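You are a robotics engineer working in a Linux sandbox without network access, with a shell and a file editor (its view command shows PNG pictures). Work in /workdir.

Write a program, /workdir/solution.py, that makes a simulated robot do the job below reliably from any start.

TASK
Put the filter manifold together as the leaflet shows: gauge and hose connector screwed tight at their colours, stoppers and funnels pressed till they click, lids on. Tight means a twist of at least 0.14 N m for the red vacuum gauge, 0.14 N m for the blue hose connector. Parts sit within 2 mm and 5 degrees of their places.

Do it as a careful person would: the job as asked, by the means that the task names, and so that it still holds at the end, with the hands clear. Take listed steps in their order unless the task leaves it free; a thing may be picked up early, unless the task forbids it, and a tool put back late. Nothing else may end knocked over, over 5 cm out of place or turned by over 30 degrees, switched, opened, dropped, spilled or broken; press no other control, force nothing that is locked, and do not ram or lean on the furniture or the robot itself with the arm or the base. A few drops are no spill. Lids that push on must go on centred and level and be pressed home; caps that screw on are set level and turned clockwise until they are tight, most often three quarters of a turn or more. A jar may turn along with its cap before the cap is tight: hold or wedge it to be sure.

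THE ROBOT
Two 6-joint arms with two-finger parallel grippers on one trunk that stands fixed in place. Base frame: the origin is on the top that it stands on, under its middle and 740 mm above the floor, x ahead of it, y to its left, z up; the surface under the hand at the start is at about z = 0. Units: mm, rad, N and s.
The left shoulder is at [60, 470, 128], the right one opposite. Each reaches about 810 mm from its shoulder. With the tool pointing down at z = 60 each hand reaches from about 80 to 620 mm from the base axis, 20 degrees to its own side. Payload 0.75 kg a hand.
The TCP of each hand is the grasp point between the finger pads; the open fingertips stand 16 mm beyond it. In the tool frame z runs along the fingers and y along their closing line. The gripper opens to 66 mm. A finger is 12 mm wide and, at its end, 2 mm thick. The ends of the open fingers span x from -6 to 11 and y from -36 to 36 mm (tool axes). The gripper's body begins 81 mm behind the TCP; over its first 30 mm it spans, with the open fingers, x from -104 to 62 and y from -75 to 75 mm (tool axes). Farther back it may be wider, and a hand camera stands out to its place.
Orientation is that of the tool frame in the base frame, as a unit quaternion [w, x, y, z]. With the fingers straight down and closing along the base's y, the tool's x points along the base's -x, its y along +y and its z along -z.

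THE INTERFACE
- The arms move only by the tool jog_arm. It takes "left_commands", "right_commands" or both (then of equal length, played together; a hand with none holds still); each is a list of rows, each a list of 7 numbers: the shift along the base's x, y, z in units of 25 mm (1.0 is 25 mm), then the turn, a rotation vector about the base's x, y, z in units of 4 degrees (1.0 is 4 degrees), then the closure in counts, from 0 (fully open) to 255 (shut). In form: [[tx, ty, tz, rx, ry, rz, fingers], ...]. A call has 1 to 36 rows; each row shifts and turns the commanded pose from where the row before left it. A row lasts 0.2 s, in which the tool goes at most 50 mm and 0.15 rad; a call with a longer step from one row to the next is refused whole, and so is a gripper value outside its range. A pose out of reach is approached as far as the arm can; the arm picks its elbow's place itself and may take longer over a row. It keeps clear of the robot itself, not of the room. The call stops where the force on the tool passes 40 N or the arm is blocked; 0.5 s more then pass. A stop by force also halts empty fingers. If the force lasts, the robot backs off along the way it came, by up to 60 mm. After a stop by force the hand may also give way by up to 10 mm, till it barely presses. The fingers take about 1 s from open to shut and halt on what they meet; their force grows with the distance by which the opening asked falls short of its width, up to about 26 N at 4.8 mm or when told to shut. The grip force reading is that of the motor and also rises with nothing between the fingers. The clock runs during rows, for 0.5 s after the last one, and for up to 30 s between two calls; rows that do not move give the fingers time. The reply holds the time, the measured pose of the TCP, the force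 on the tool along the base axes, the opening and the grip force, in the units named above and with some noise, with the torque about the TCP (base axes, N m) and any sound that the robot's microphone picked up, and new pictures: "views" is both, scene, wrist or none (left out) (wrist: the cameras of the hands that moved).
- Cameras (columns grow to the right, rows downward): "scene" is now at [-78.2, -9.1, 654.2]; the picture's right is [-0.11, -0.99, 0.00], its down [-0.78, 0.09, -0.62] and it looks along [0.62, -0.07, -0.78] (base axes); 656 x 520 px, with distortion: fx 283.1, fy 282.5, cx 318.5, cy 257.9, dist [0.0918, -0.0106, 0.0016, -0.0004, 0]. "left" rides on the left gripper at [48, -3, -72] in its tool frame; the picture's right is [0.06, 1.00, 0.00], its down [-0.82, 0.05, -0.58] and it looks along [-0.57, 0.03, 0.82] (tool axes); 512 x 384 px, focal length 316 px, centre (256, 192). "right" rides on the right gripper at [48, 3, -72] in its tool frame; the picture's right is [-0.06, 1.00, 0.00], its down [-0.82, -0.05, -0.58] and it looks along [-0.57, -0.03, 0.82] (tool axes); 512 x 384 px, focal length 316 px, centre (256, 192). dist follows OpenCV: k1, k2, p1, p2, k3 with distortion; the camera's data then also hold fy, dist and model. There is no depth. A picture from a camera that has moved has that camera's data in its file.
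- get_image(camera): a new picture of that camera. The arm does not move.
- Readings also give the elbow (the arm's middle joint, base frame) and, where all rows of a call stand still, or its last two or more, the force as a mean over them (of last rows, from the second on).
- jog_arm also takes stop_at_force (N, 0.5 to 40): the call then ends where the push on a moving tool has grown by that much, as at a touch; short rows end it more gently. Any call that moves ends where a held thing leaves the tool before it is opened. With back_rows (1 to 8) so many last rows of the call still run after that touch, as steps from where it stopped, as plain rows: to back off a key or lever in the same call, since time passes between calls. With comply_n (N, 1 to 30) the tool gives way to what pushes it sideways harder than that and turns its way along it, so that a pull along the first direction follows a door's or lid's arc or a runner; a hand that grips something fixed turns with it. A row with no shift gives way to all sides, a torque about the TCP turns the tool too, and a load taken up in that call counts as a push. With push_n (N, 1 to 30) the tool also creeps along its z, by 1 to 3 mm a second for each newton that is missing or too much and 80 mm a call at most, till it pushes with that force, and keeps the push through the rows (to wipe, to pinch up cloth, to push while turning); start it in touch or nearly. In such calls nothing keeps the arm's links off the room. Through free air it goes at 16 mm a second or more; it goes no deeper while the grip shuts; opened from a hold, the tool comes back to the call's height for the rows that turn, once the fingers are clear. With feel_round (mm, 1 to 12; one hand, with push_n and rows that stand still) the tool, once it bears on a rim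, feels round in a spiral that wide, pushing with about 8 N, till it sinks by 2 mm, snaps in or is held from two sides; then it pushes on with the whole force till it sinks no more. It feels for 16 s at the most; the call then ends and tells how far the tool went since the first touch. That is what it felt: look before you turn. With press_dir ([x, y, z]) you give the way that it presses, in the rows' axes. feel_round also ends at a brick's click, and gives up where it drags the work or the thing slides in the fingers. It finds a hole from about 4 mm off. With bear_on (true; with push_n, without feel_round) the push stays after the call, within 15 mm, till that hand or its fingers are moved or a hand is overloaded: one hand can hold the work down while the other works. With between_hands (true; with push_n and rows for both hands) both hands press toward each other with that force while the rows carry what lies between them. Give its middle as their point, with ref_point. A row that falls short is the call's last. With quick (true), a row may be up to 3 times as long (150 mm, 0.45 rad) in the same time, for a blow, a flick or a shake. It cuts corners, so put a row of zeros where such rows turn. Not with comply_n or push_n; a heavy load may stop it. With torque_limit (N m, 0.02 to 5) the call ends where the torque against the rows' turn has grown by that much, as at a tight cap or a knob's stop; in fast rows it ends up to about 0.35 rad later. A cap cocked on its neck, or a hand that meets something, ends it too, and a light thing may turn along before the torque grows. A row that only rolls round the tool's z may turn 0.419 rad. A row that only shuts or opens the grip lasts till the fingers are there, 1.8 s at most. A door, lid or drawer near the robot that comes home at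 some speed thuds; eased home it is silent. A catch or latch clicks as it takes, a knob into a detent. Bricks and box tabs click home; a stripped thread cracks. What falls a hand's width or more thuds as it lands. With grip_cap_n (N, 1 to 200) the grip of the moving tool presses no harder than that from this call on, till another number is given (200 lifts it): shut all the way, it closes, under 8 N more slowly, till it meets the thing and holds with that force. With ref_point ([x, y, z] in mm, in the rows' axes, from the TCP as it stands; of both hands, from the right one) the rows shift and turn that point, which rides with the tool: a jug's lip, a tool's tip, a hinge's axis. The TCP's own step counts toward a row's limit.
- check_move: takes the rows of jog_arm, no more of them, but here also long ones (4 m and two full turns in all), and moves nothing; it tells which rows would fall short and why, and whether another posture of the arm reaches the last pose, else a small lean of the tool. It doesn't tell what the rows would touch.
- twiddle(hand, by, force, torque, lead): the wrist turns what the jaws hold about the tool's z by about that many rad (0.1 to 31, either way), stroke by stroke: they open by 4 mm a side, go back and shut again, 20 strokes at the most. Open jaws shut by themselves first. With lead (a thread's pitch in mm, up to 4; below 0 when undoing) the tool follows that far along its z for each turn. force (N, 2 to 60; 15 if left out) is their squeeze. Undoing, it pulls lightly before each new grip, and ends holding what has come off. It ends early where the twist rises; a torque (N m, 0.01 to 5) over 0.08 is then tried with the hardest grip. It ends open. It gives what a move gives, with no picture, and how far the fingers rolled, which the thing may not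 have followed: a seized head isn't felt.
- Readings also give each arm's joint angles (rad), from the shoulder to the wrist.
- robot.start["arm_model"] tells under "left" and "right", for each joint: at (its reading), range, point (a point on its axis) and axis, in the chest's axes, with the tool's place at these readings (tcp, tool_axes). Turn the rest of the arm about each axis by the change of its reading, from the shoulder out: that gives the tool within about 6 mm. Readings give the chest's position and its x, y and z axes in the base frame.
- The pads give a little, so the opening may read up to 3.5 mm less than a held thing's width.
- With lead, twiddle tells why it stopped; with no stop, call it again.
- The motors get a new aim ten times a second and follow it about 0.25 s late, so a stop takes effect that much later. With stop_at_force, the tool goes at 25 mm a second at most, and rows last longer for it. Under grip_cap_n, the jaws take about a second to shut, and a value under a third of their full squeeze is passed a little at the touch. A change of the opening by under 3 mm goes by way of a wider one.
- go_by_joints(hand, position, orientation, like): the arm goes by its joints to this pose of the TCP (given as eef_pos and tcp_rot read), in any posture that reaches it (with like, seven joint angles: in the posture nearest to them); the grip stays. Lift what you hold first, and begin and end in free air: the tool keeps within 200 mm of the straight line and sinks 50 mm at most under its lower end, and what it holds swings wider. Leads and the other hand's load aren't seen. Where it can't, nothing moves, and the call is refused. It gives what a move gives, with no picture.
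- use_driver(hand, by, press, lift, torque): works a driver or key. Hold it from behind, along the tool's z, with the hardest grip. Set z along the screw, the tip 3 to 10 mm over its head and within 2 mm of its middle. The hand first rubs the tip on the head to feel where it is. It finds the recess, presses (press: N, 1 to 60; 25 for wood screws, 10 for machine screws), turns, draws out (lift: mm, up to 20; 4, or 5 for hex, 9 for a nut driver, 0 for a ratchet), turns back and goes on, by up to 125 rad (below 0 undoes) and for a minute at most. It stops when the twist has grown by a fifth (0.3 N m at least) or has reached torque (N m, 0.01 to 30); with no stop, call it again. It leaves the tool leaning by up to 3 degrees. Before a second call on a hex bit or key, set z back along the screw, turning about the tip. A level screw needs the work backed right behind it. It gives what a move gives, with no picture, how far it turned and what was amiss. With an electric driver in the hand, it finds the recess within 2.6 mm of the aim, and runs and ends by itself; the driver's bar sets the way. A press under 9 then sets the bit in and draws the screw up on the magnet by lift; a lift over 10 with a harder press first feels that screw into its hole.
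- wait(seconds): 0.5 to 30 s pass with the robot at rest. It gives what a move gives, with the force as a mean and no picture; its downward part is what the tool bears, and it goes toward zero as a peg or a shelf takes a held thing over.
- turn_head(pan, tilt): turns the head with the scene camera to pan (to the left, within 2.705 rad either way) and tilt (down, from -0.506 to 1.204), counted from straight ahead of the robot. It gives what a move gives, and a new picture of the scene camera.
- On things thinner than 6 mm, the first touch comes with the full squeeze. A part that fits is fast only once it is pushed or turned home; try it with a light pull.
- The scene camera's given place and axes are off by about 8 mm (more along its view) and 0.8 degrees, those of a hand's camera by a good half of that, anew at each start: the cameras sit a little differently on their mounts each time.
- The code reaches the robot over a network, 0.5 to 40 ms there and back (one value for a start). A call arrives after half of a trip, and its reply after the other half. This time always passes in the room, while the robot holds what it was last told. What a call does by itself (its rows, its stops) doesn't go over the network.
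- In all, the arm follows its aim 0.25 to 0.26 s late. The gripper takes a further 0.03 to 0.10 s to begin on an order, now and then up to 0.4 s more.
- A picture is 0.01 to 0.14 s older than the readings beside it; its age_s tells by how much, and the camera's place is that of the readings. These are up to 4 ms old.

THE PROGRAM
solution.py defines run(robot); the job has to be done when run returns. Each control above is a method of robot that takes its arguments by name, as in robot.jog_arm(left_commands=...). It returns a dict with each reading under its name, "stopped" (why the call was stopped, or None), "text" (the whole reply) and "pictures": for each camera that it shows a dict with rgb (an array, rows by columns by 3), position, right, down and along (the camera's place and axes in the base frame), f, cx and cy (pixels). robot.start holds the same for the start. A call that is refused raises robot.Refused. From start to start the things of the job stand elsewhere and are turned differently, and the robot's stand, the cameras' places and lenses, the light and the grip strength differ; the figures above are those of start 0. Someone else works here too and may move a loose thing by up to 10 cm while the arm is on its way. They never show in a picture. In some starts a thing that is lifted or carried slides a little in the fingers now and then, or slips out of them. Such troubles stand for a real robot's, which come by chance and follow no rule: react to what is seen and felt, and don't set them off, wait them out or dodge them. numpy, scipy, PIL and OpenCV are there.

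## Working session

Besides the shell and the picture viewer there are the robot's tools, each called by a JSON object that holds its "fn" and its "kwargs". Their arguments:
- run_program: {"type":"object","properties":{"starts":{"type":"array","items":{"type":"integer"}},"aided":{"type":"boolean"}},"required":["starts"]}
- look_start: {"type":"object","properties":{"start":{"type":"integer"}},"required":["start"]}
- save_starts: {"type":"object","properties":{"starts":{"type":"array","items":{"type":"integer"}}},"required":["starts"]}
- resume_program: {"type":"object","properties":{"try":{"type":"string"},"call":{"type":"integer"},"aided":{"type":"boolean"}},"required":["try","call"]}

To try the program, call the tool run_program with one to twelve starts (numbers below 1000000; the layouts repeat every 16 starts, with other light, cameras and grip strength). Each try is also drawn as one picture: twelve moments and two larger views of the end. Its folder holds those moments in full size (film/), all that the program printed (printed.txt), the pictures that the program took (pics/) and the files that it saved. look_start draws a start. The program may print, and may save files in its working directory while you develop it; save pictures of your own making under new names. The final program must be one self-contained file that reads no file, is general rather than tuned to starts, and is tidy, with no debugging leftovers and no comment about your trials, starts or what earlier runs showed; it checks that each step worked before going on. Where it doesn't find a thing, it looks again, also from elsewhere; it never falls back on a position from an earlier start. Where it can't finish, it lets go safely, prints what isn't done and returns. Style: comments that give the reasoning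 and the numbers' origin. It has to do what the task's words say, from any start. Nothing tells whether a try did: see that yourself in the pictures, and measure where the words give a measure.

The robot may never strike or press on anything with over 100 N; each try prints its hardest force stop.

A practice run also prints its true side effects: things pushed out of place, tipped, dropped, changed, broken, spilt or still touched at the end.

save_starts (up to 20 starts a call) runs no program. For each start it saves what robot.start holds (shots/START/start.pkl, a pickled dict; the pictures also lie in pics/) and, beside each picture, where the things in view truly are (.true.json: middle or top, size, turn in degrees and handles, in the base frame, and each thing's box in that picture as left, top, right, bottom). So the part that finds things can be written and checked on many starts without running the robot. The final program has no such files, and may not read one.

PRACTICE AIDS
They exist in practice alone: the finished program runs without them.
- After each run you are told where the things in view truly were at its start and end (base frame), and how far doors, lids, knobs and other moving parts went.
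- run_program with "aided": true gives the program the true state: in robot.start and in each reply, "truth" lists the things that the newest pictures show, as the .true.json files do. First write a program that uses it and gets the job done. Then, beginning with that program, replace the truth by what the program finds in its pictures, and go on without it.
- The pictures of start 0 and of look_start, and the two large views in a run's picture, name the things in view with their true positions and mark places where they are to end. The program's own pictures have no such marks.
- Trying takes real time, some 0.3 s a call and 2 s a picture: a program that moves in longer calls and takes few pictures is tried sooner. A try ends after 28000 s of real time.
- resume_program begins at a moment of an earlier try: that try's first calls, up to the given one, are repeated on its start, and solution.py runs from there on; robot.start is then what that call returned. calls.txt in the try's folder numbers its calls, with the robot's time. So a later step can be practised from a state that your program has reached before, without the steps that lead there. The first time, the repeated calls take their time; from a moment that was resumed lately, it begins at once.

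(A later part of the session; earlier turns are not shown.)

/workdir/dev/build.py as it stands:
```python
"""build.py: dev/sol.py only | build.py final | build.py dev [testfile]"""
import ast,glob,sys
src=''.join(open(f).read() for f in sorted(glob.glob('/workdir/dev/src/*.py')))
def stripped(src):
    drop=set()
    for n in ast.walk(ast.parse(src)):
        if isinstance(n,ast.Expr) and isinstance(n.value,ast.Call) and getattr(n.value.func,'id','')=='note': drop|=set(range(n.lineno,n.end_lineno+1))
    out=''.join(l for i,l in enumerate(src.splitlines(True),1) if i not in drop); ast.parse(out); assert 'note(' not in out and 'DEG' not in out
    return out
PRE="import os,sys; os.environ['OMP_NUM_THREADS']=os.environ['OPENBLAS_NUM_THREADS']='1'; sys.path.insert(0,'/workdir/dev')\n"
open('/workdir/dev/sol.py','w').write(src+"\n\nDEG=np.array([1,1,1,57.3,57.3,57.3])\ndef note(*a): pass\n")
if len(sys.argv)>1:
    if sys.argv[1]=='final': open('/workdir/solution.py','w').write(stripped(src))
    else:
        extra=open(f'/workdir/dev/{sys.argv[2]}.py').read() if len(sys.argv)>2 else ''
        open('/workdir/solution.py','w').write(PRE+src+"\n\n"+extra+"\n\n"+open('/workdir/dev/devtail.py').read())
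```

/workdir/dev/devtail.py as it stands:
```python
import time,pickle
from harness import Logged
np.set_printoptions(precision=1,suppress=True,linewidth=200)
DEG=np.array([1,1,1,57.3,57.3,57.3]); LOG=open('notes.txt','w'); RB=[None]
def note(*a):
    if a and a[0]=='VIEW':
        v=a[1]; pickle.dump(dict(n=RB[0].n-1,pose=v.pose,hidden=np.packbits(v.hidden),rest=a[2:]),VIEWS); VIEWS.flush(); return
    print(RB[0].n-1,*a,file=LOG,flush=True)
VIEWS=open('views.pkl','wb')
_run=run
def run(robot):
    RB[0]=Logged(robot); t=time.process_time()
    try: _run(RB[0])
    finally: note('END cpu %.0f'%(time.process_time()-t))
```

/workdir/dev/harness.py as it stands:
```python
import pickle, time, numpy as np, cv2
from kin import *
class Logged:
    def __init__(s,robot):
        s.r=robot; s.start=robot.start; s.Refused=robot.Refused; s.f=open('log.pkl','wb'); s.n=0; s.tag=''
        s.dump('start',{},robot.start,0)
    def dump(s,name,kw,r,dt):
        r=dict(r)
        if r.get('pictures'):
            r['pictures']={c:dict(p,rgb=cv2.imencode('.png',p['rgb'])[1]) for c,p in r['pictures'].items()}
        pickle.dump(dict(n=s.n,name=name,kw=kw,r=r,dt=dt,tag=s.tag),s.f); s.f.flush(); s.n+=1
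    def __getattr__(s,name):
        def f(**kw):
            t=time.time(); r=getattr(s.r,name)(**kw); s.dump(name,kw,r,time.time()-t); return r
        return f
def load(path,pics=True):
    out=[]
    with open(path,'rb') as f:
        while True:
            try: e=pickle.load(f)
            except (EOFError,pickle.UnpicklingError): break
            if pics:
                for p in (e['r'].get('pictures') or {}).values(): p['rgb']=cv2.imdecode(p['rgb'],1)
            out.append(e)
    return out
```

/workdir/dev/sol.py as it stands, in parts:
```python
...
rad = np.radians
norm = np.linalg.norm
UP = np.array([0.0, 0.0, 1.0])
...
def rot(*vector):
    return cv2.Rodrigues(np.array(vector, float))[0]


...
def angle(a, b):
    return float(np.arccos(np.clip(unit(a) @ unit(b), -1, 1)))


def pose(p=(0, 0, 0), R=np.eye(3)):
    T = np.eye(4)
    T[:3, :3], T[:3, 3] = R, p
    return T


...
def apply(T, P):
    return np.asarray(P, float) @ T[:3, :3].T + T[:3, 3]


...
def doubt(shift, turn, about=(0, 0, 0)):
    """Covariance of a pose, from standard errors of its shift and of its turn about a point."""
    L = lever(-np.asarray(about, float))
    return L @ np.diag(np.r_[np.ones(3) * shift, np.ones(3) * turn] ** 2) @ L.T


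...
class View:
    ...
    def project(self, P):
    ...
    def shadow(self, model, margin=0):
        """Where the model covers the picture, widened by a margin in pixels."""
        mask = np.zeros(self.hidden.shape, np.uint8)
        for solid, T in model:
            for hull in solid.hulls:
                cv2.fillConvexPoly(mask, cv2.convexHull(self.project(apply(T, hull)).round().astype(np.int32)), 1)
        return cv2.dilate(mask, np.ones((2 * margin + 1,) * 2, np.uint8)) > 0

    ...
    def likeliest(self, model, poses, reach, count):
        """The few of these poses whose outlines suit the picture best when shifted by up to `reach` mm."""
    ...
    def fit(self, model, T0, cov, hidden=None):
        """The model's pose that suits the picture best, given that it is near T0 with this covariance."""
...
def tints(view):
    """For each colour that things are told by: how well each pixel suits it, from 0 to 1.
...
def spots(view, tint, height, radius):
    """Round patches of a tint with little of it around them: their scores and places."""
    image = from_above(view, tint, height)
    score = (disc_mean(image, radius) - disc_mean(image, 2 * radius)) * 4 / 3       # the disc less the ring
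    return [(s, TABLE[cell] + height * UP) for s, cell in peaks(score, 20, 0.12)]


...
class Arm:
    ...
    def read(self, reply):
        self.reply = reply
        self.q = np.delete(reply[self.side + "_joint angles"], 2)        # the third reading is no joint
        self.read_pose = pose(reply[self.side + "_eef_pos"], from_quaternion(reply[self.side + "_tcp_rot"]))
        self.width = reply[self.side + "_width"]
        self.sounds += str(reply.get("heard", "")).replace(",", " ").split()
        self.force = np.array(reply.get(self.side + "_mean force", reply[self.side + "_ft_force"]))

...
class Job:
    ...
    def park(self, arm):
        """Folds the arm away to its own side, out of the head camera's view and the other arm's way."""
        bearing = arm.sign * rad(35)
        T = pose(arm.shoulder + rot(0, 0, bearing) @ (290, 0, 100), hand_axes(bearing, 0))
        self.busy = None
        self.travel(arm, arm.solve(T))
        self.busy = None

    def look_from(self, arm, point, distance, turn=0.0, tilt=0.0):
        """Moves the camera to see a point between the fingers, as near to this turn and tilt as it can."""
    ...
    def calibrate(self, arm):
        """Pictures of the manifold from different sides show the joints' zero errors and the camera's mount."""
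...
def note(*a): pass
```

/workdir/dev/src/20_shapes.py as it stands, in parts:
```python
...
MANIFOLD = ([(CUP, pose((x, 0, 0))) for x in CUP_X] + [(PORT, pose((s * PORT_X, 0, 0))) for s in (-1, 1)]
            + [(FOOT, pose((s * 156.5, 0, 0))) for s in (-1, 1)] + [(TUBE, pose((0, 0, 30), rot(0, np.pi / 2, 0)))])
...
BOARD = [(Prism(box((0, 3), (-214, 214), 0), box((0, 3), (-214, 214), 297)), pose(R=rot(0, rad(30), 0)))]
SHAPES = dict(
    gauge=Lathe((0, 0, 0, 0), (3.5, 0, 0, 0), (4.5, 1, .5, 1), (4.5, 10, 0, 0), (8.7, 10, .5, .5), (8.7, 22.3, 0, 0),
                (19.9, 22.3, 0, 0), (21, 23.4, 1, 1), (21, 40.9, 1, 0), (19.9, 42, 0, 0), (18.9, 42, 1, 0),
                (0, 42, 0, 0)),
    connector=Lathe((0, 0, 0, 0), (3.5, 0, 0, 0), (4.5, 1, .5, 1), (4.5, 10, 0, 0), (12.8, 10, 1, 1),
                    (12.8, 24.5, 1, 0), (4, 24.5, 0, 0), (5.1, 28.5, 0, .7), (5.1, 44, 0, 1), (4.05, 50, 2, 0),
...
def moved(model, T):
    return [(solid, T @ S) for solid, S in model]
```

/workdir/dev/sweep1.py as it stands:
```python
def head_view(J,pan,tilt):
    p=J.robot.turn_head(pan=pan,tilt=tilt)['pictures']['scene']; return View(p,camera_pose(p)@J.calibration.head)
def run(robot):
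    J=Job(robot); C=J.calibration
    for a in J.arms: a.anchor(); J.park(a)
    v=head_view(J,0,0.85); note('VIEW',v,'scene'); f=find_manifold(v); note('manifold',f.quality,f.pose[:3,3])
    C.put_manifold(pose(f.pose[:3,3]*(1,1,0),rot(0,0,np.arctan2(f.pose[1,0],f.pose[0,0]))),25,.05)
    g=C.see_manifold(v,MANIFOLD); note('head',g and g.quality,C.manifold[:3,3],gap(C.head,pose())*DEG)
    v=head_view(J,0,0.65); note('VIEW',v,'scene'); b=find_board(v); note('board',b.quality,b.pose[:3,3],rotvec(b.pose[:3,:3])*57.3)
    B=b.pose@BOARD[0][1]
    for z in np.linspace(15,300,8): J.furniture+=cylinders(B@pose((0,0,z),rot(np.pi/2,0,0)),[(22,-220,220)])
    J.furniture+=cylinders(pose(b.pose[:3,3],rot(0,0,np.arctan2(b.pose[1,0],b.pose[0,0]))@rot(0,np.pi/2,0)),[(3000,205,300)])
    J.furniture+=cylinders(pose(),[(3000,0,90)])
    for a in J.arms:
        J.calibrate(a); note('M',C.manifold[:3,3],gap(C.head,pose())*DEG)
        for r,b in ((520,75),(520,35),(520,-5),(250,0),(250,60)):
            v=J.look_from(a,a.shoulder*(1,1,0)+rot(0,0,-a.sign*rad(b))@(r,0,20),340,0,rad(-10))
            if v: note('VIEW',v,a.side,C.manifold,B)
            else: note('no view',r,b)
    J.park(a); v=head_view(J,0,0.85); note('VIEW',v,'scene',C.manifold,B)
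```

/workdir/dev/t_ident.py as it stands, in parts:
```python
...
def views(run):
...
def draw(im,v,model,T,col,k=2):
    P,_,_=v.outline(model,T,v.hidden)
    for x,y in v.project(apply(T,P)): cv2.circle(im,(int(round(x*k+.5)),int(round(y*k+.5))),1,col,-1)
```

View /workdir/tmp/a.png

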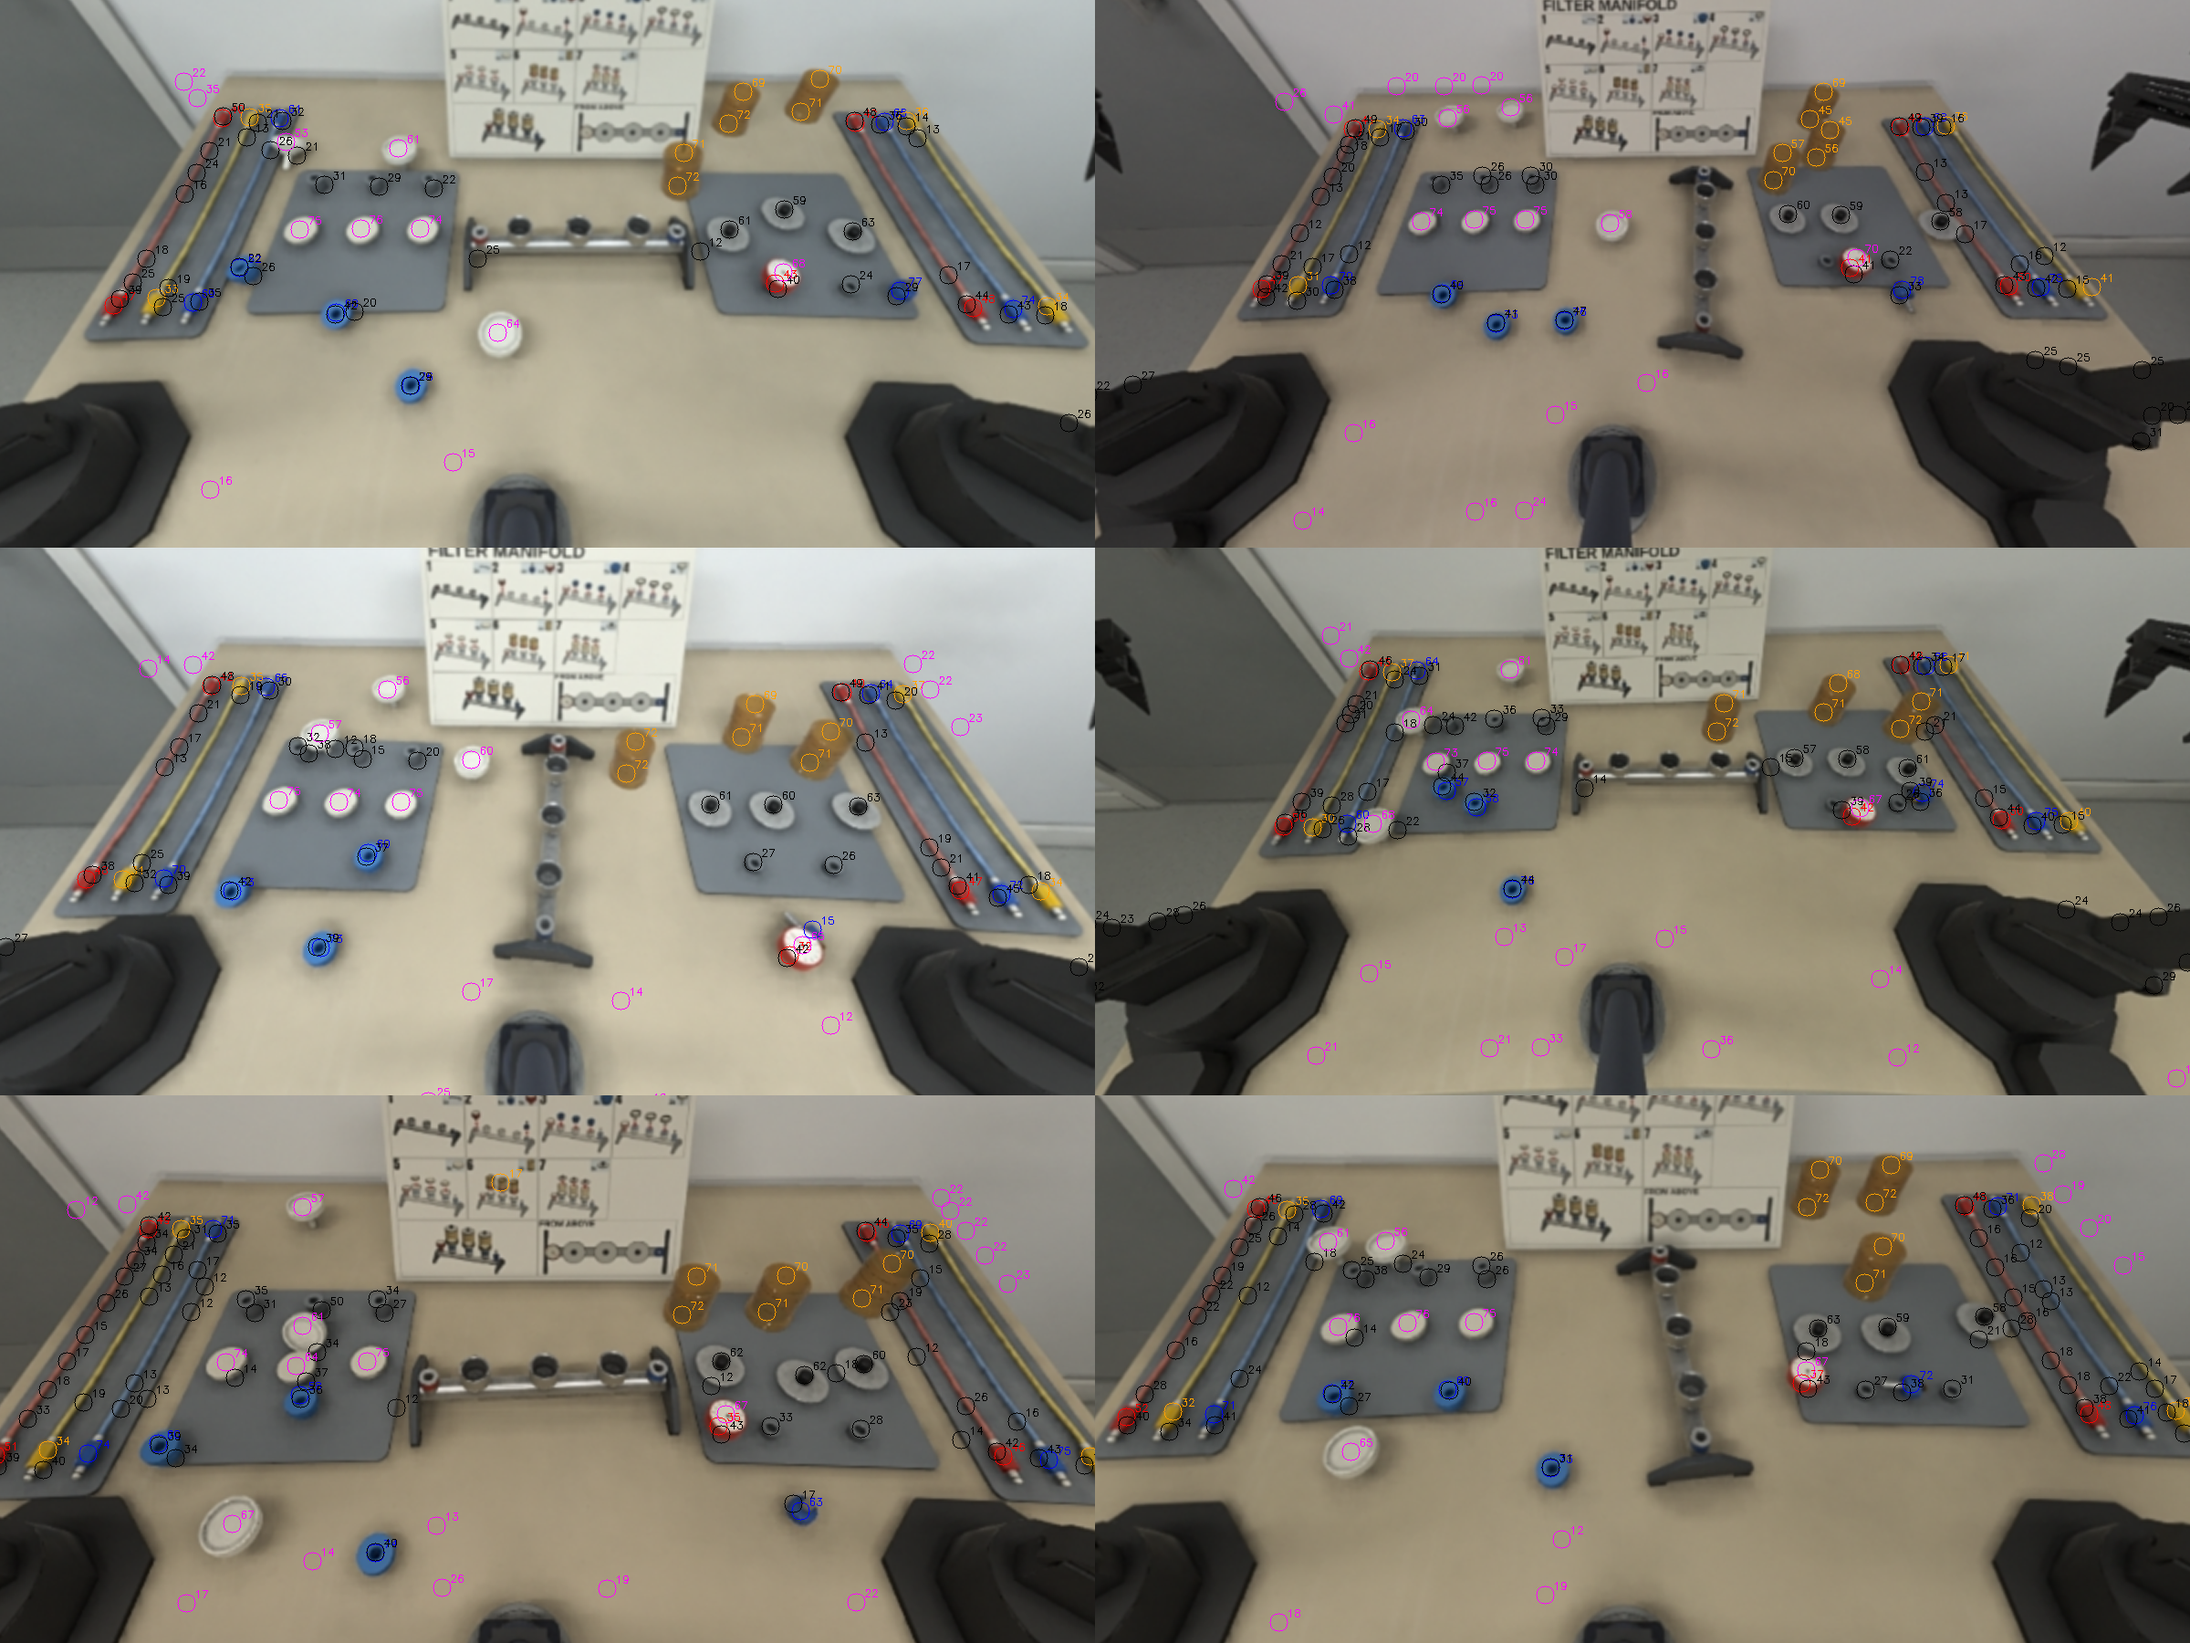

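```bash
cd /workdir; python - <<'E'
s=open('dev/sweep1.py').read()
s=s[:s.index("    for a in J.arms:\n        J.calibrate")]
s+='''    for a in J.arms: J.calibrate(a)
    J.park(a); v=head_view(J,0,0.85); note('VIEW',v,'scene',C.manifold,B)
    T=tints(v); free=~v.shadow(moved(MANIFOLD,C.manifold),1); bs=v.shadow(moved(BOARD,b.pose),1); L=[]
    for tint,(h,r,lo) in dict(red=(30,18,.25),blue=(20,13,.13),amber=(40,36,.3),dark=(22,7,.47),white=(30,20,.45)).items():
        for sc,p in spots(v,T[tint]*free*~(bs*(tint!='amber')),h,r):
            if sc<lo or p[0]>b.pose[0,3]+190 or min(norm(p[:2]-c) for c in((60,470),(60,-470)))<125 or norm(p[:2])<80: continue
            L.append((tint,sc,p))
    for tint,sc,p in sorted(L,key=lambda c:-c[2][1]):
        a=J.arms[int(p[1]<0)]; v=J.look_from(a,p,205,0,rad(-10))
        if v: note('VIEW',v,a.side,C.manifold,B,tint,sc,p)
        else: note('no view',tint,p)
'''
s=s.replace("v=head_view(J,0,0.65); note('VIEW',v,'scene')","v=head_view(J,0,0.85); note('VIEW',v,'scene')")
open('dev/sweep2.py','w').write(s)
E
python dev/build.py dev sweep2
```

```text
(no output)
```

{"fn": "run_program", "kwargs": {"starts": [48,49,50,53,54,55,62], "aided": true}}

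```text
start 48: the program ran to its end; ended at 181 s after 55 calls; force stops 0; side effects: none; picture: runs/013_start48/film.png
truly, at the start (base frame, mm): steel manifold middle [336.0, -79.0, 38.0], turned -89.0 degrees; filter base middle [519.0, 387.0, 16.0], turned 92.0 degrees; glass frit middle [367.0, 323.0, 17.0], turned -90.0 degrees; funnel lid middle [367.0, -307.0, 19.0], turned -90.0 degrees; filter base middle [505.0, 199.0, 25.0], turned -52.0 degrees; glass frit middle [367.0, 235.0, 17.0], turned -90.0 degrees; funnel lid middle [406.0, -399.0, 19.0], turned 123.0 degrees; filter base middle [196.0, 26.0, 25.0], turned -180.0 degrees; glass frit middle [367.0, 147.0, 17.0], turned -90.0 degrees; funnel lid middle [367.0, -483.0, 19.0], turned -90.0 degrees; blue stopper middle [301.0, 378.0, 15.0], turned -84.0 degrees; filter funnel middle [465.0, -252.0, 43.0], turned 51.0 degrees; blue stopper middle [236.0, 238.0, 16.0], turned 36.0 degrees; filter funnel middle [613.0, -375.0, 39.0], turned -40.0 degrees; blue stopper middle [144.0, 130.0, 13.0], turned -47.0 degrees; filter funnel middle [647.0, -516.0, 39.0], turned -58.0 degrees
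truly, at the end (base frame, mm): steel manifold middle [336.0, -79.0, 38.0], turned -89.0 degrees; filter base middle [519.0, 387.0, 16.0], turned 92.0 degrees; glass frit middle [367.0, 323.0, 17.0], turned -90.0 degrees; funnel lid middle [367.0, -307.0, 19.0], turned -90.0 degrees; filter base middle [505.0, 199.0, 25.0], turned -52.0 degrees; glass frit middle [367.0, 235.0, 17.0], turned -90.0 degrees; funnel lid middle [406.0, -399.0, 19.0], turned 123.0 degrees; filter base middle [196.0, 26.0, 25.0], turned -180.0 degrees; glass frit middle [367.0, 147.0, 17.0], turned -90.0 degrees; funnel lid middle [367.0, -483.0, 19.0], turned -90.0 degrees; blue stopper middle [301.0, 378.0, 15.0], turned -84.0 degrees; filter funnel middle [465.0, -252.0, 43.0], turned 51.0 degrees; blue stopper middle [236.0, 238.0, 16.0], turned 36.0 degrees; filter funnel middle [613.0, -375.0, 39.0], turned -40.0 degrees; blue stopper middle [144.0, 130.0, 13.0], turned -47.0 degrees; filter funnel middle [647.0, -516.0, 39.0], turned -58.0 degrees

start 49: the program ran to its end; ended at 195 s after 55 calls; force stops 0; side effects: none; picture: runs/013_start49/film.png
truly, at the start (base frame, mm): steel manifold middle [303.0, -147.0, 38.0], turned -8.0 degrees; filter base middle [624.0, 207.0, 25.0], turned -164.0 degrees; glass frit middle [367.0, 323.0, 17.0], turned -90.0 degrees; funnel lid middle [367.0, -307.0, 19.0], turned -90.0 degrees; filter base middle [611.0, 327.0, 25.0], turned -101.0 degrees; glass frit middle [367.0, 235.0, 17.0], turned -90.0 degrees; funnel lid middle [367.0, -395.0, 19.0], turned -90.0 degrees; filter base middle [335.0, -1.0, 25.0], turned -24.0 degrees; glass frit middle [367.0, 147.0, 17.0], turned -90.0 degrees; funnel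 lid middle [355.0, -556.0, 16.0], turned 89.0 degrees; blue stopper middle [233.0, 253.0, 15.0], turned -165.0 degrees; filter funnel middle [455.0, -307.0, 45.0], turned -90.0 degrees; blue stopper middle [183.0, 166.0, 13.0], turned 134.0 degrees; filter funnel middle [517.0, -405.0, 42.0], turned 13.0 degrees; blue stopper middle [187.0, 68.0, 13.0], turned -61.0 degrees; filter funnel middle [628.0, -430.0, 39.0], turned -12.0 degrees
truly, at the end (base frame, mm): steel manifold middle [303.0, -147.0, 38.0], turned -8.0 degrees; filter base middle [624.0, 207.0, 25.0], turned -164.0 degrees; glass frit middle [367.0, 323.0, 17.0], turned -90.0 degrees; funnel lid middle [367.0, -307.0, 19.0], turned -90.0 degrees; filter base middle [611.0, 327.0, 25.0], turned -101.0 degrees; glass frit middle [367.0, 235.0, 17.0], turned -90.0 degrees; funnel lid middle [367.0, -395.0, 19.0], turned -90.0 degrees; filter base middle [335.0, -1.0, 25.0], turned -24.0 degrees; glass frit middle [367.0, 147.0, 17.0], turned -90.0 degrees; funnel lid middle [355.0, -556.0, 16.0], turned 89.0 degrees; blue stopper middle [233.0, 253.0, 15.0], turned -165.0 degrees; filter funnel middle [455.0, -307.0, 45.0], turned -90.0 degrees; blue stopper middle [183.0, 166.0, 13.0], turned 134.0 degrees; filter funnel middle [517.0, -405.0, 42.0], turned 13.0 degrees; blue stopper middle [187.0, 68.0, 13.0], turned -61.0 degrees; filter funnel middle [628.0, -430.0, 39.0], turned -12.0 degrees

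start 50: the program ran to its end; ended at 191 s after 56 calls; force stops 0; side effects: none; picture: runs/013_start50/film.png
truly, at the start (base frame, mm): steel manifold middle [267.0, -24.0, 38.0], turned 175.0 degrees; filter base middle [419.0, 336.0, 31.0], turned 29.0 degrees; glass frit middle [319.0, 373.0, 17.0], turned -92.0 degrees; funnel lid middle [317.0, -257.0, 19.0], turned -90.0 degrees; filter base middle [526.0, 252.0, 25.0], turned -171.0 degrees; glass frit middle [316.0, 286.0, 17.0], turned -92.0 degrees; funnel lid middle [317.0, -345.0, 19.0], turned -90.0 degrees; filter base middle [373.0, 96.0, 25.0], turned -98.0 degrees; glass frit middle [314.0, 198.0, 17.0], turned -92.0 degrees; funnel lid middle [320.0, -462.0, 19.0], turned -90.0 degrees; blue stopper middle [186.0, 383.0, 16.0], turned 25.0 degrees; filter funnel middle [386.0, -148.0, 39.0], turned -96.0 degrees; blue stopper middle [117.0, 254.0, 13.0], turned 101.0 degrees; filter funnel middle [458.0, -342.0, 43.0], turned -7.0 degrees; blue stopper middle [227.0, 222.0, 19.0], turned -15.0 degrees; filter funnel middle [405.0, -433.0, 45.0], turned -90.0 degrees
truly, at the end (base frame, mm): steel manifold middle [267.0, -24.0, 38.0], turned 175.0 degrees; filter base middle [419.0, 336.0, 31.0], turned 29.0 degrees; glass frit middle [319.0, 373.0, 17.0], turned -92.0 degrees; funnel lid middle [317.0, -257.0, 19.0], turned -90.0 degrees; filter base middle [526.0, 252.0, 25.0], turned -171.0 degrees; glass frit middle [316.0, 286.0, 17.0], turned -92.0 degrees; funnel lid middle [317.0, -345.0, 19.0], turned -90.0 degrees; filter base middle [373.0, 96.0, 25.0], turned -98.0 degrees; glass frit middle [314.0, 198.0, 17.0], turned -92.0 degrees; funnel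 lid middle [320.0, -462.0, 19.0], turned -90.0 degrees; blue stopper middle [186.0, 383.0, 16.0], turned 25.0 degrees; filter funnel middle [386.0, -148.0, 39.0], turned -96.0 degrees; blue stopper middle [117.0, 254.0, 13.0], turned 101.0 degrees; filter funnel middle [458.0, -342.0, 43.0], turned -7.0 degrees; blue stopper middle [227.0, 222.0, 19.0], turned -15.0 degrees; filter funnel middle [405.0, -433.0, 45.0], turned -90.0 degrees

start 53: the program ran to its end; ended at 190 s after 55 calls; force stops 0; side effects: none; picture: runs/013_start53/film.png
truly, at the start (base frame, mm): steel manifold middle [277.0, -27.0, 38.0], turned -87.0 degrees; filter base middle [580.0, 339.0, 25.0], turned -10.0 degrees; glass frit middle [317.0, 373.0, 17.0], turned -90.0 degrees; funnel lid middle [317.0, -257.0, 19.0], turned -90.0 degrees; filter base middle [118.0, 285.0, 25.0], turned 75.0 degrees; glass frit middle [310.0, 286.0, 17.0], turned -90.0 degrees; funnel lid middle [297.0, -354.0, 19.0], turned -91.0 degrees; filter base middle [369.0, 282.0, 22.0], turned 90.0 degrees; glass frit middle [317.0, 197.0, 17.0], turned -90.0 degrees; funnel lid middle [317.0, -433.0, 19.0], turned -90.0 degrees; blue stopper middle [206.0, 398.0, 19.0], turned -95.0 degrees; filter funnel middle [403.0, -230.0, 45.0], turned 10.0 degrees; blue stopper middle [258.0, 263.0, 19.0], turned 2.0 degrees; filter funnel middle [405.0, -345.0, 45.0], turned -90.0 degrees; blue stopper middle [96.0, 145.0, 13.0], turned -46.0 degrees; filter funnel middle [434.0, -487.0, 42.0], turned -161.0 degrees
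truly, at the end (base frame, mm): steel manifold middle [277.0, -27.0, 38.0], turned -87.0 degrees; filter base middle [580.0, 339.0, 25.0], turned -10.0 degrees; glass frit middle [317.0, 373.0, 17.0], turned -90.0 degrees; funnel lid middle [317.0, -257.0, 19.0], turned -90.0 degrees; filter base middle [118.0, 285.0, 25.0], turned 75.0 degrees; glass frit middle [310.0, 286.0, 17.0], turned -90.0 degrees; funnel lid middle [297.0, -354.0, 19.0], turned -91.0 degrees; filter base middle [369.0, 282.0, 22.0], turned 90.0 degrees; glass frit middle [317.0, 197.0, 17.0], turned -90.0 degrees; funnel lid middle [317.0, -433.0, 19.0], turned -90.0 degrees; blue stopper middle [206.0, 398.0, 19.0], turned -95.0 degrees; filter funnel middle [403.0, -230.0, 45.0], turned 10.0 degrees; blue stopper middle [258.0, 263.0, 19.0], turned 2.0 degrees; filter funnel middle [405.0, -345.0, 45.0], turned -90.0 degrees; blue stopper middle [96.0, 145.0, 13.0], turned -46.0 degrees; filter funnel middle [434.0, -487.0, 42.0], turned -161.0 degrees

start 54: the program ran to its end; ended at 184 s after 56 calls; force stops 0; side effects: none; picture: runs/013_start54/film.png
truly, at the start (base frame, mm): steel manifold middle [336.0, -68.0, 38.0], turned -173.0 degrees; filter base middle [196.0, 293.0, 25.0], turned -111.0 degrees; glass frit middle [375.0, 373.0, 17.0], turned -88.0 degrees; funnel lid middle [367.0, -257.0, 19.0], turned -90.0 degrees; filter base middle [493.0, 335.0, 31.0], turned 102.0 degrees; glass frit middle [378.0, 285.0, 17.0], turned -88.0 degrees; funnel lid middle [367.0, -345.0, 19.0], turned -90.0 degrees; filter base middle [500.0, 416.0, 31.0], turned -114.0 degrees; glass frit middle [381.0, 198.0, 17.0], turned -88.0 degrees; blue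 stopper middle [270.0, 342.0, 19.0], turned 123.0 degrees; filter funnel middle [624.0, -304.0, 39.0], turned 116.0 degrees; blue stopper middle [272.0, 209.0, 19.0], turned 17.0 degrees; filter funnel middle [455.0, -345.0, 45.0], turned -90.0 degrees; blue stopper middle [181.0, 78.0, 13.0], turned -144.0 degrees; filter funnel middle [631.0, -412.0, 39.0], turned -54.0 degrees; red vacuum gauge middle [289.0, -220.0, 27.0], turned -150.0 degrees
truly, at the end (base frame, mm): steel manifold middle [336.0, -68.0, 38.0], turned -173.0 degrees; filter base middle [196.0, 293.0, 25.0], turned -111.0 degrees; glass frit middle [375.0, 373.0, 17.0], turned -88.0 degrees; funnel lid middle [367.0, -257.0, 19.0], turned -90.0 degrees; filter base middle [493.0, 335.0, 31.0], turned 102.0 degrees; glass frit middle [378.0, 285.0, 17.0], turned -88.0 degrees; funnel lid middle [367.0, -345.0, 19.0], turned -90.0 degrees; filter base middle [500.0, 416.0, 31.0], turned -114.0 degrees; glass frit middle [381.0, 198.0, 17.0], turned -88.0 degrees; funnel lid middle [388.0, -474.0, 19.0], turned 18.0 degrees; blue stopper middle [270.0, 342.0, 19.0], turned 123.0 degrees; filter funnel middle [624.0, -304.0, 39.0], turned 116.0 degrees; blue stopper middle [272.0, 209.0, 19.0], turned 17.0 degrees; filter funnel middle [455.0, -345.0, 45.0], turned -90.0 degrees; blue stopper middle [181.0, 78.0, 13.0], turned -144.0 degrees; filter funnel middle [631.0, -412.0, 39.0], turned -54.0 degrees

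start 55: the program ran to its end; ended at 188 s after 54 calls; force stops 0; side effects: none; picture: runs/013_start55/film.png
truly, at the start (base frame, mm): steel manifold middle [336.0, -61.0, 38.0], turned 18.0 degrees; filter base middle [620.0, 267.0, 25.0], turned -43.0 degrees; glass frit middle [367.0, 373.0, 17.0], turned -90.0 degrees; funnel lid middle [367.0, -257.0, 19.0], turned -90.0 degrees; filter base middle [465.0, 412.0, 31.0], turned -127.0 degrees; glass frit middle [367.0, 285.0, 17.0], turned -90.0 degrees; funnel lid middle [367.0, -345.0, 19.0], turned -90.0 degrees; filter base middle [292.0, 370.0, 31.0], turned 78.0 degrees; glass frit middle [367.0, 197.0, 17.0], turned -90.0 degrees; funnel lid middle [367.0, -433.0, 19.0], turned -90.0 degrees; blue stopper middle [198.0, 404.0, 13.0], turned 99.0 degrees; filter funnel middle [449.0, -217.0, 45.0], turned 8.0 degrees; blue stopper middle [166.0, 274.0, 13.0], turned 143.0 degrees; filter funnel middle [512.0, -345.0, 43.0], turned 126.0 degrees; blue stopper middle [258.0, 222.0, 19.0], turned -56.0 degrees; filter funnel middle [475.0, -474.0, 43.0], turned -92.0 degrees
truly, at the end (base frame, mm): steel manifold middle [336.0, -61.0, 38.0], turned 18.0 degrees; filter base middle [620.0, 267.0, 25.0], turned -43.0 degrees; glass frit middle [367.0, 373.0, 17.0], turned -90.0 degrees; funnel lid middle [367.0, -257.0, 19.0], turned -90.0 degrees; filter base middle [465.0, 412.0, 31.0], turned -127.0 degrees; glass frit middle [367.0, 285.0, 17.0], turned -90.0 degrees; funnel lid middle [367.0, -345.0, 19.0], turned -90.0 degrees; filter base middle [292.0, 370.0, 31.0], turned 78.0 degrees; glass frit middle [367.0, 197.0, 17.0], turned -90.0 degrees; funnel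 lid middle [367.0, -433.0, 19.0], turned -90.0 degrees; blue stopper middle [198.0, 404.0, 13.0], turned 99.0 degrees; filter funnel middle [449.0, -217.0, 45.0], turned 8.0 degrees; blue stopper middle [166.0, 274.0, 13.0], turned 143.0 degrees; filter funnel middle [512.0, -345.0, 43.0], turned 126.0 degrees; blue stopper middle [258.0, 222.0, 19.0], turned -56.0 degrees; filter funnel middle [475.0, -474.0, 43.0], turned -92.0 degrees

start 62: the program ran to its end; ended at 182 s after 54 calls; force stops 0; side effects: none; picture: runs/013_start62/film.png
truly, at the start (base frame, mm): steel manifold middle [286.0, -32.0, 38.0], turned -90.0 degrees; filter base middle [423.0, 119.0, 25.0], turned 54.0 degrees; glass frit middle [317.0, 373.0, 17.0], turned -90.0 degrees; funnel lid middle [317.0, -257.0, 19.0], turned -90.0 degrees; filter base middle [429.0, 211.0, 31.0], turned 48.0 degrees; glass frit middle [317.0, 285.0, 17.0], turned -90.0 degrees; funnel lid middle [317.0, -345.0, 19.0], turned -90.0 degrees; filter base middle [156.0, 77.0, 25.0], turned -134.0 degrees; glass frit middle [317.0, 197.0, 17.0], turned -90.0 degrees; funnel lid middle [316.0, -467.0, 19.0], turned -22.0 degrees; blue stopper middle [236.0, 400.0, 19.0], turned -11.0 degrees; filter funnel middle [413.0, -151.0, 39.0], turned -166.0 degrees; blue stopper middle [170.0, 264.0, 15.0], turned -40.0 degrees; filter funnel middle [431.0, -341.0, 45.0], turned -108.0 degrees; blue stopper middle [89.0, 184.0, 13.0], turned -113.0 degrees; filter funnel middle [421.0, -480.0, 44.0], turned -142.0 degrees
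truly, at the end (base frame, mm): steel manifold middle [286.0, -32.0, 38.0], turned -90.0 degrees; filter base middle [423.0, 119.0, 25.0], turned 54.0 degrees; glass frit middle [317.0, 373.0, 17.0], turned -90.0 degrees; funnel lid middle [317.0, -257.0, 19.0], turned -90.0 degrees; filter base middle [429.0, 211.0, 31.0], turned 48.0 degrees; glass frit middle [317.0, 285.0, 17.0], turned -90.0 degrees; funnel lid middle [317.0, -345.0, 19.0], turned -90.0 degrees; filter base middle [156.0, 77.0, 25.0], turned -134.0 degrees; glass frit middle [317.0, 197.0, 17.0], turned -90.0 degrees; funnel lid middle [316.0, -467.0, 19.0], turned -22.0 degrees; blue stopper middle [236.0, 400.0, 19.0], turned -11.0 degrees; filter funnel middle [413.0, -151.0, 39.0], turned -166.0 degrees; blue stopper middle [170.0, 264.0, 15.0], turned -40.0 degrees; filter funnel middle [431.0, -341.0, 45.0], turned -108.0 degrees; blue stopper middle [89.0, 184.0, 13.0], turned -113.0 degrees; filter funnel middle [421.0, -480.0, 44.0], turned -142.0 degrees
```

```bash
cd /workdir/dev; grep -h "no view" ../runs/013_*/notes.txt; cat > t_id3.py <<'E'
from t_ident import *
CLUES=dict(red=(30,18),blue=(20,13),amber=(40,36),dark=(22,7),white=(30,20))
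# tint, z range of the coloured piece, leans
LOOK=dict(gauge=('red',(22,42),(55,90)),connector=('blue',(10,24.5),(70,90,110)),stopper=('blue',(0,25),(75,)),base=('white',(25,50.5),(60,)),frit=('white',(0,9),()),funnel=('amber',(0,78),(90,)),lid=('dark',(9.6,25),()))
def coloured(kind):
    a,b=LOOK[kind][1]; S=SHAPES[kind]
    class P: hulls=[h for h in S.hulls if h[:,2].min()>=a-.1 and h[:,2].max()<=b+.1]
    return P
def identify(v,kind,spot,C):
    tint,zz,leans=LOOK[kind]; h=np.mean(zz); eye=v.pose[:3,3]; shape=SHAPES[kind]; groups=[]
    for G in ([(0,1),(15,6)],[(l,24) for l in leans],[(180,1)]*(kind not in('frit','lid'))):
        poses=[]
        for lean,count in G:
            for turn in np.arange(count)*2*np.pi/count:
                R=rot(0,0,turn)@rot(0,rad(lean),0); z=(9 if kind=='frit' else 3)-(shape.points@R[2]).min()+h*R[2,2]
                poses.append(pose(eye+(spot-eye)*(z-eye[2])/(spot[2]-eye[2])-h*R[:,2],R))
        groups.append(poses)
    model=[(shape,pose())]; out=[]
    for poses,n in zip(groups,(2,3,1)):
        for T in v.likeliest(model,poses,14,n):
            f=v.fit(model,T,doubt((3,3,5),.08,h*T[:3,2]))
            if f.count==0: continue
            col=v.shadow([(coloured(kind),f.pose)]); wide=v.shadow([(shape,f.pose)],8); near=v.shadow([(shape,f.pose)],2); vis=~v.hidden
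            im=C[tint] if kind!='gauge' else np.maximum(C['red'],C['white'])
            ins=im[col&vis].mean() if (col&vis).any() else 0; ring=C[tint][wide&~near&vis].mean() if (wide&~near&vis).any() else 0
            out.append((f,ins,ring,(col&vis).sum()/max(col.sum(),1)))
    return out
if __name__=='__main__':
    ims=[]; rows=[]
    for s in map(int,sys.argv[1:]):
        V,T=views(f'013_start{s}'); t0=time.time()
        for v in V:
            if v.cam=='scene': continue
            M,B,tint,sc0,p0=v.rest; v.hidden=v.hidden|v.shadow(moved(MANIFOLD,M),1); C=tints(v)
            S=[(sc,p) for sc,p in spots(v,C[tint]*~v.hidden,*CLUES[tint]) if norm(p-p0)<45]
            if not S: print('nothing',s,v.n,tint,p0); continue
            sc,p=min(S,key=lambda c:norm(c[1]-p0)); res=[]
            for kind in LOOK:
                if LOOK[kind][0]==tint: res+=[(kind,*o) for o in identify(v,kind,p,C)]
            rows.append((s,v.n,tint,p0,p,sc,res,T))
        print(s,time.time()-t0)
    pickle.dump(rows,open('/workdir/tmp/rows%s.pkl'%sys.argv[1],'wb'))
E
(python t_id3.py 48 49 50 53 &  python t_id3.py 54 55 62; wait) 2>&1 | tail -30
cat > t_id3b.py <<'E'
from t_id3 import *
R=pickle.load(open('/workdir/tmp/rows48.pkl','rb'))+pickle.load(open('/workdir/tmp/rows54.pkl','rb'))
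ims=[]; VV={}
for s,n,tint,p0,p,sc,res,T in sorted(R,key=lambda r:r[2]):
    if tint not in sys.argv[1:]: continue
    if s not in VV: VV[s]={v.n:v for v in views(f'013_start{s}')[0]}
    v=VV[s][n]; res.sort(key=lambda r:-r[1].quality); k,f,ins,ring,vis=res[0]
    lean=lambda f:np.degrees(angle(f.pose[:3,2],UP))
    sec=[r for r in res if r[0]!=k or angle(r[1].pose[:3,2],f.pose[:3,2])>.3]
    im=cv2.resize(v.image.astype(np.uint8)[...,::-1],None,fx=2,fy=2,interpolation=cv2.INTER_CUBIC); draw(im,v,[(SHAPES[k],pose())],f.pose,(0,255,0))
    w=dict(amber=170,white=120,dark=120).get(tint,95); x,y=(v.project(p)*2).astype(int); c=np.pad(im,((w,w),(w,w),(0,0)))[y:y+2*w,x:x+2*w][::-1,::-1].copy(); c=cv2.resize(c,(190,190),interpolation=cv2.INTER_AREA)
    for i,t in enumerate(['%s q%.2f l%.0f z%.0f'%(k[:4],f.quality,lean(f),apply(f.pose,SHAPES[k].points)[:,2].min()),'in%.2f r%.2f %d:%d'%(ins,ring,s,n),'%s q%.2f l%.0f'%(sec[0][0][:4],sec[0][1].quality,lean(sec[0][1])) if sec else '']):
        for col,th in(((0,0,0),3),((0,255,255),1)): cv2.putText(c,t,(2,(12,26,185)[i]),0,.43,col,th)
    ims.append(c)
while len(ims)%11: ims.append(ims[0]*0)
cv2.imwrite('/workdir/tmp/a.png',np.vstack([np.hstack(ims[i:i+11]) for i in range(0,len(ims),11)]))
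E
python t_id3b.py blue red
```

```text
nothing 54 43 amber [ 597. -291.   40.]
nothing 54 49 amber [ 600. -399.   40.]
54 11.650116682052612
55 9.976596117019653
nothing 62 41 red [ 174. -234.   30.]
62 12.153498411178589
nothing 48 44 amber [ 591. -363.   40.]
nothing 48 48 amber [ 621. -498.   40.]
48 13.616326570510864
nothing 49 46 amber [ 573. -420.   40.]
49 13.995843648910522
nothing 50 44 red [ 114. -300.   30.]
50 13.076645135879517
53 9.92192029953003
```

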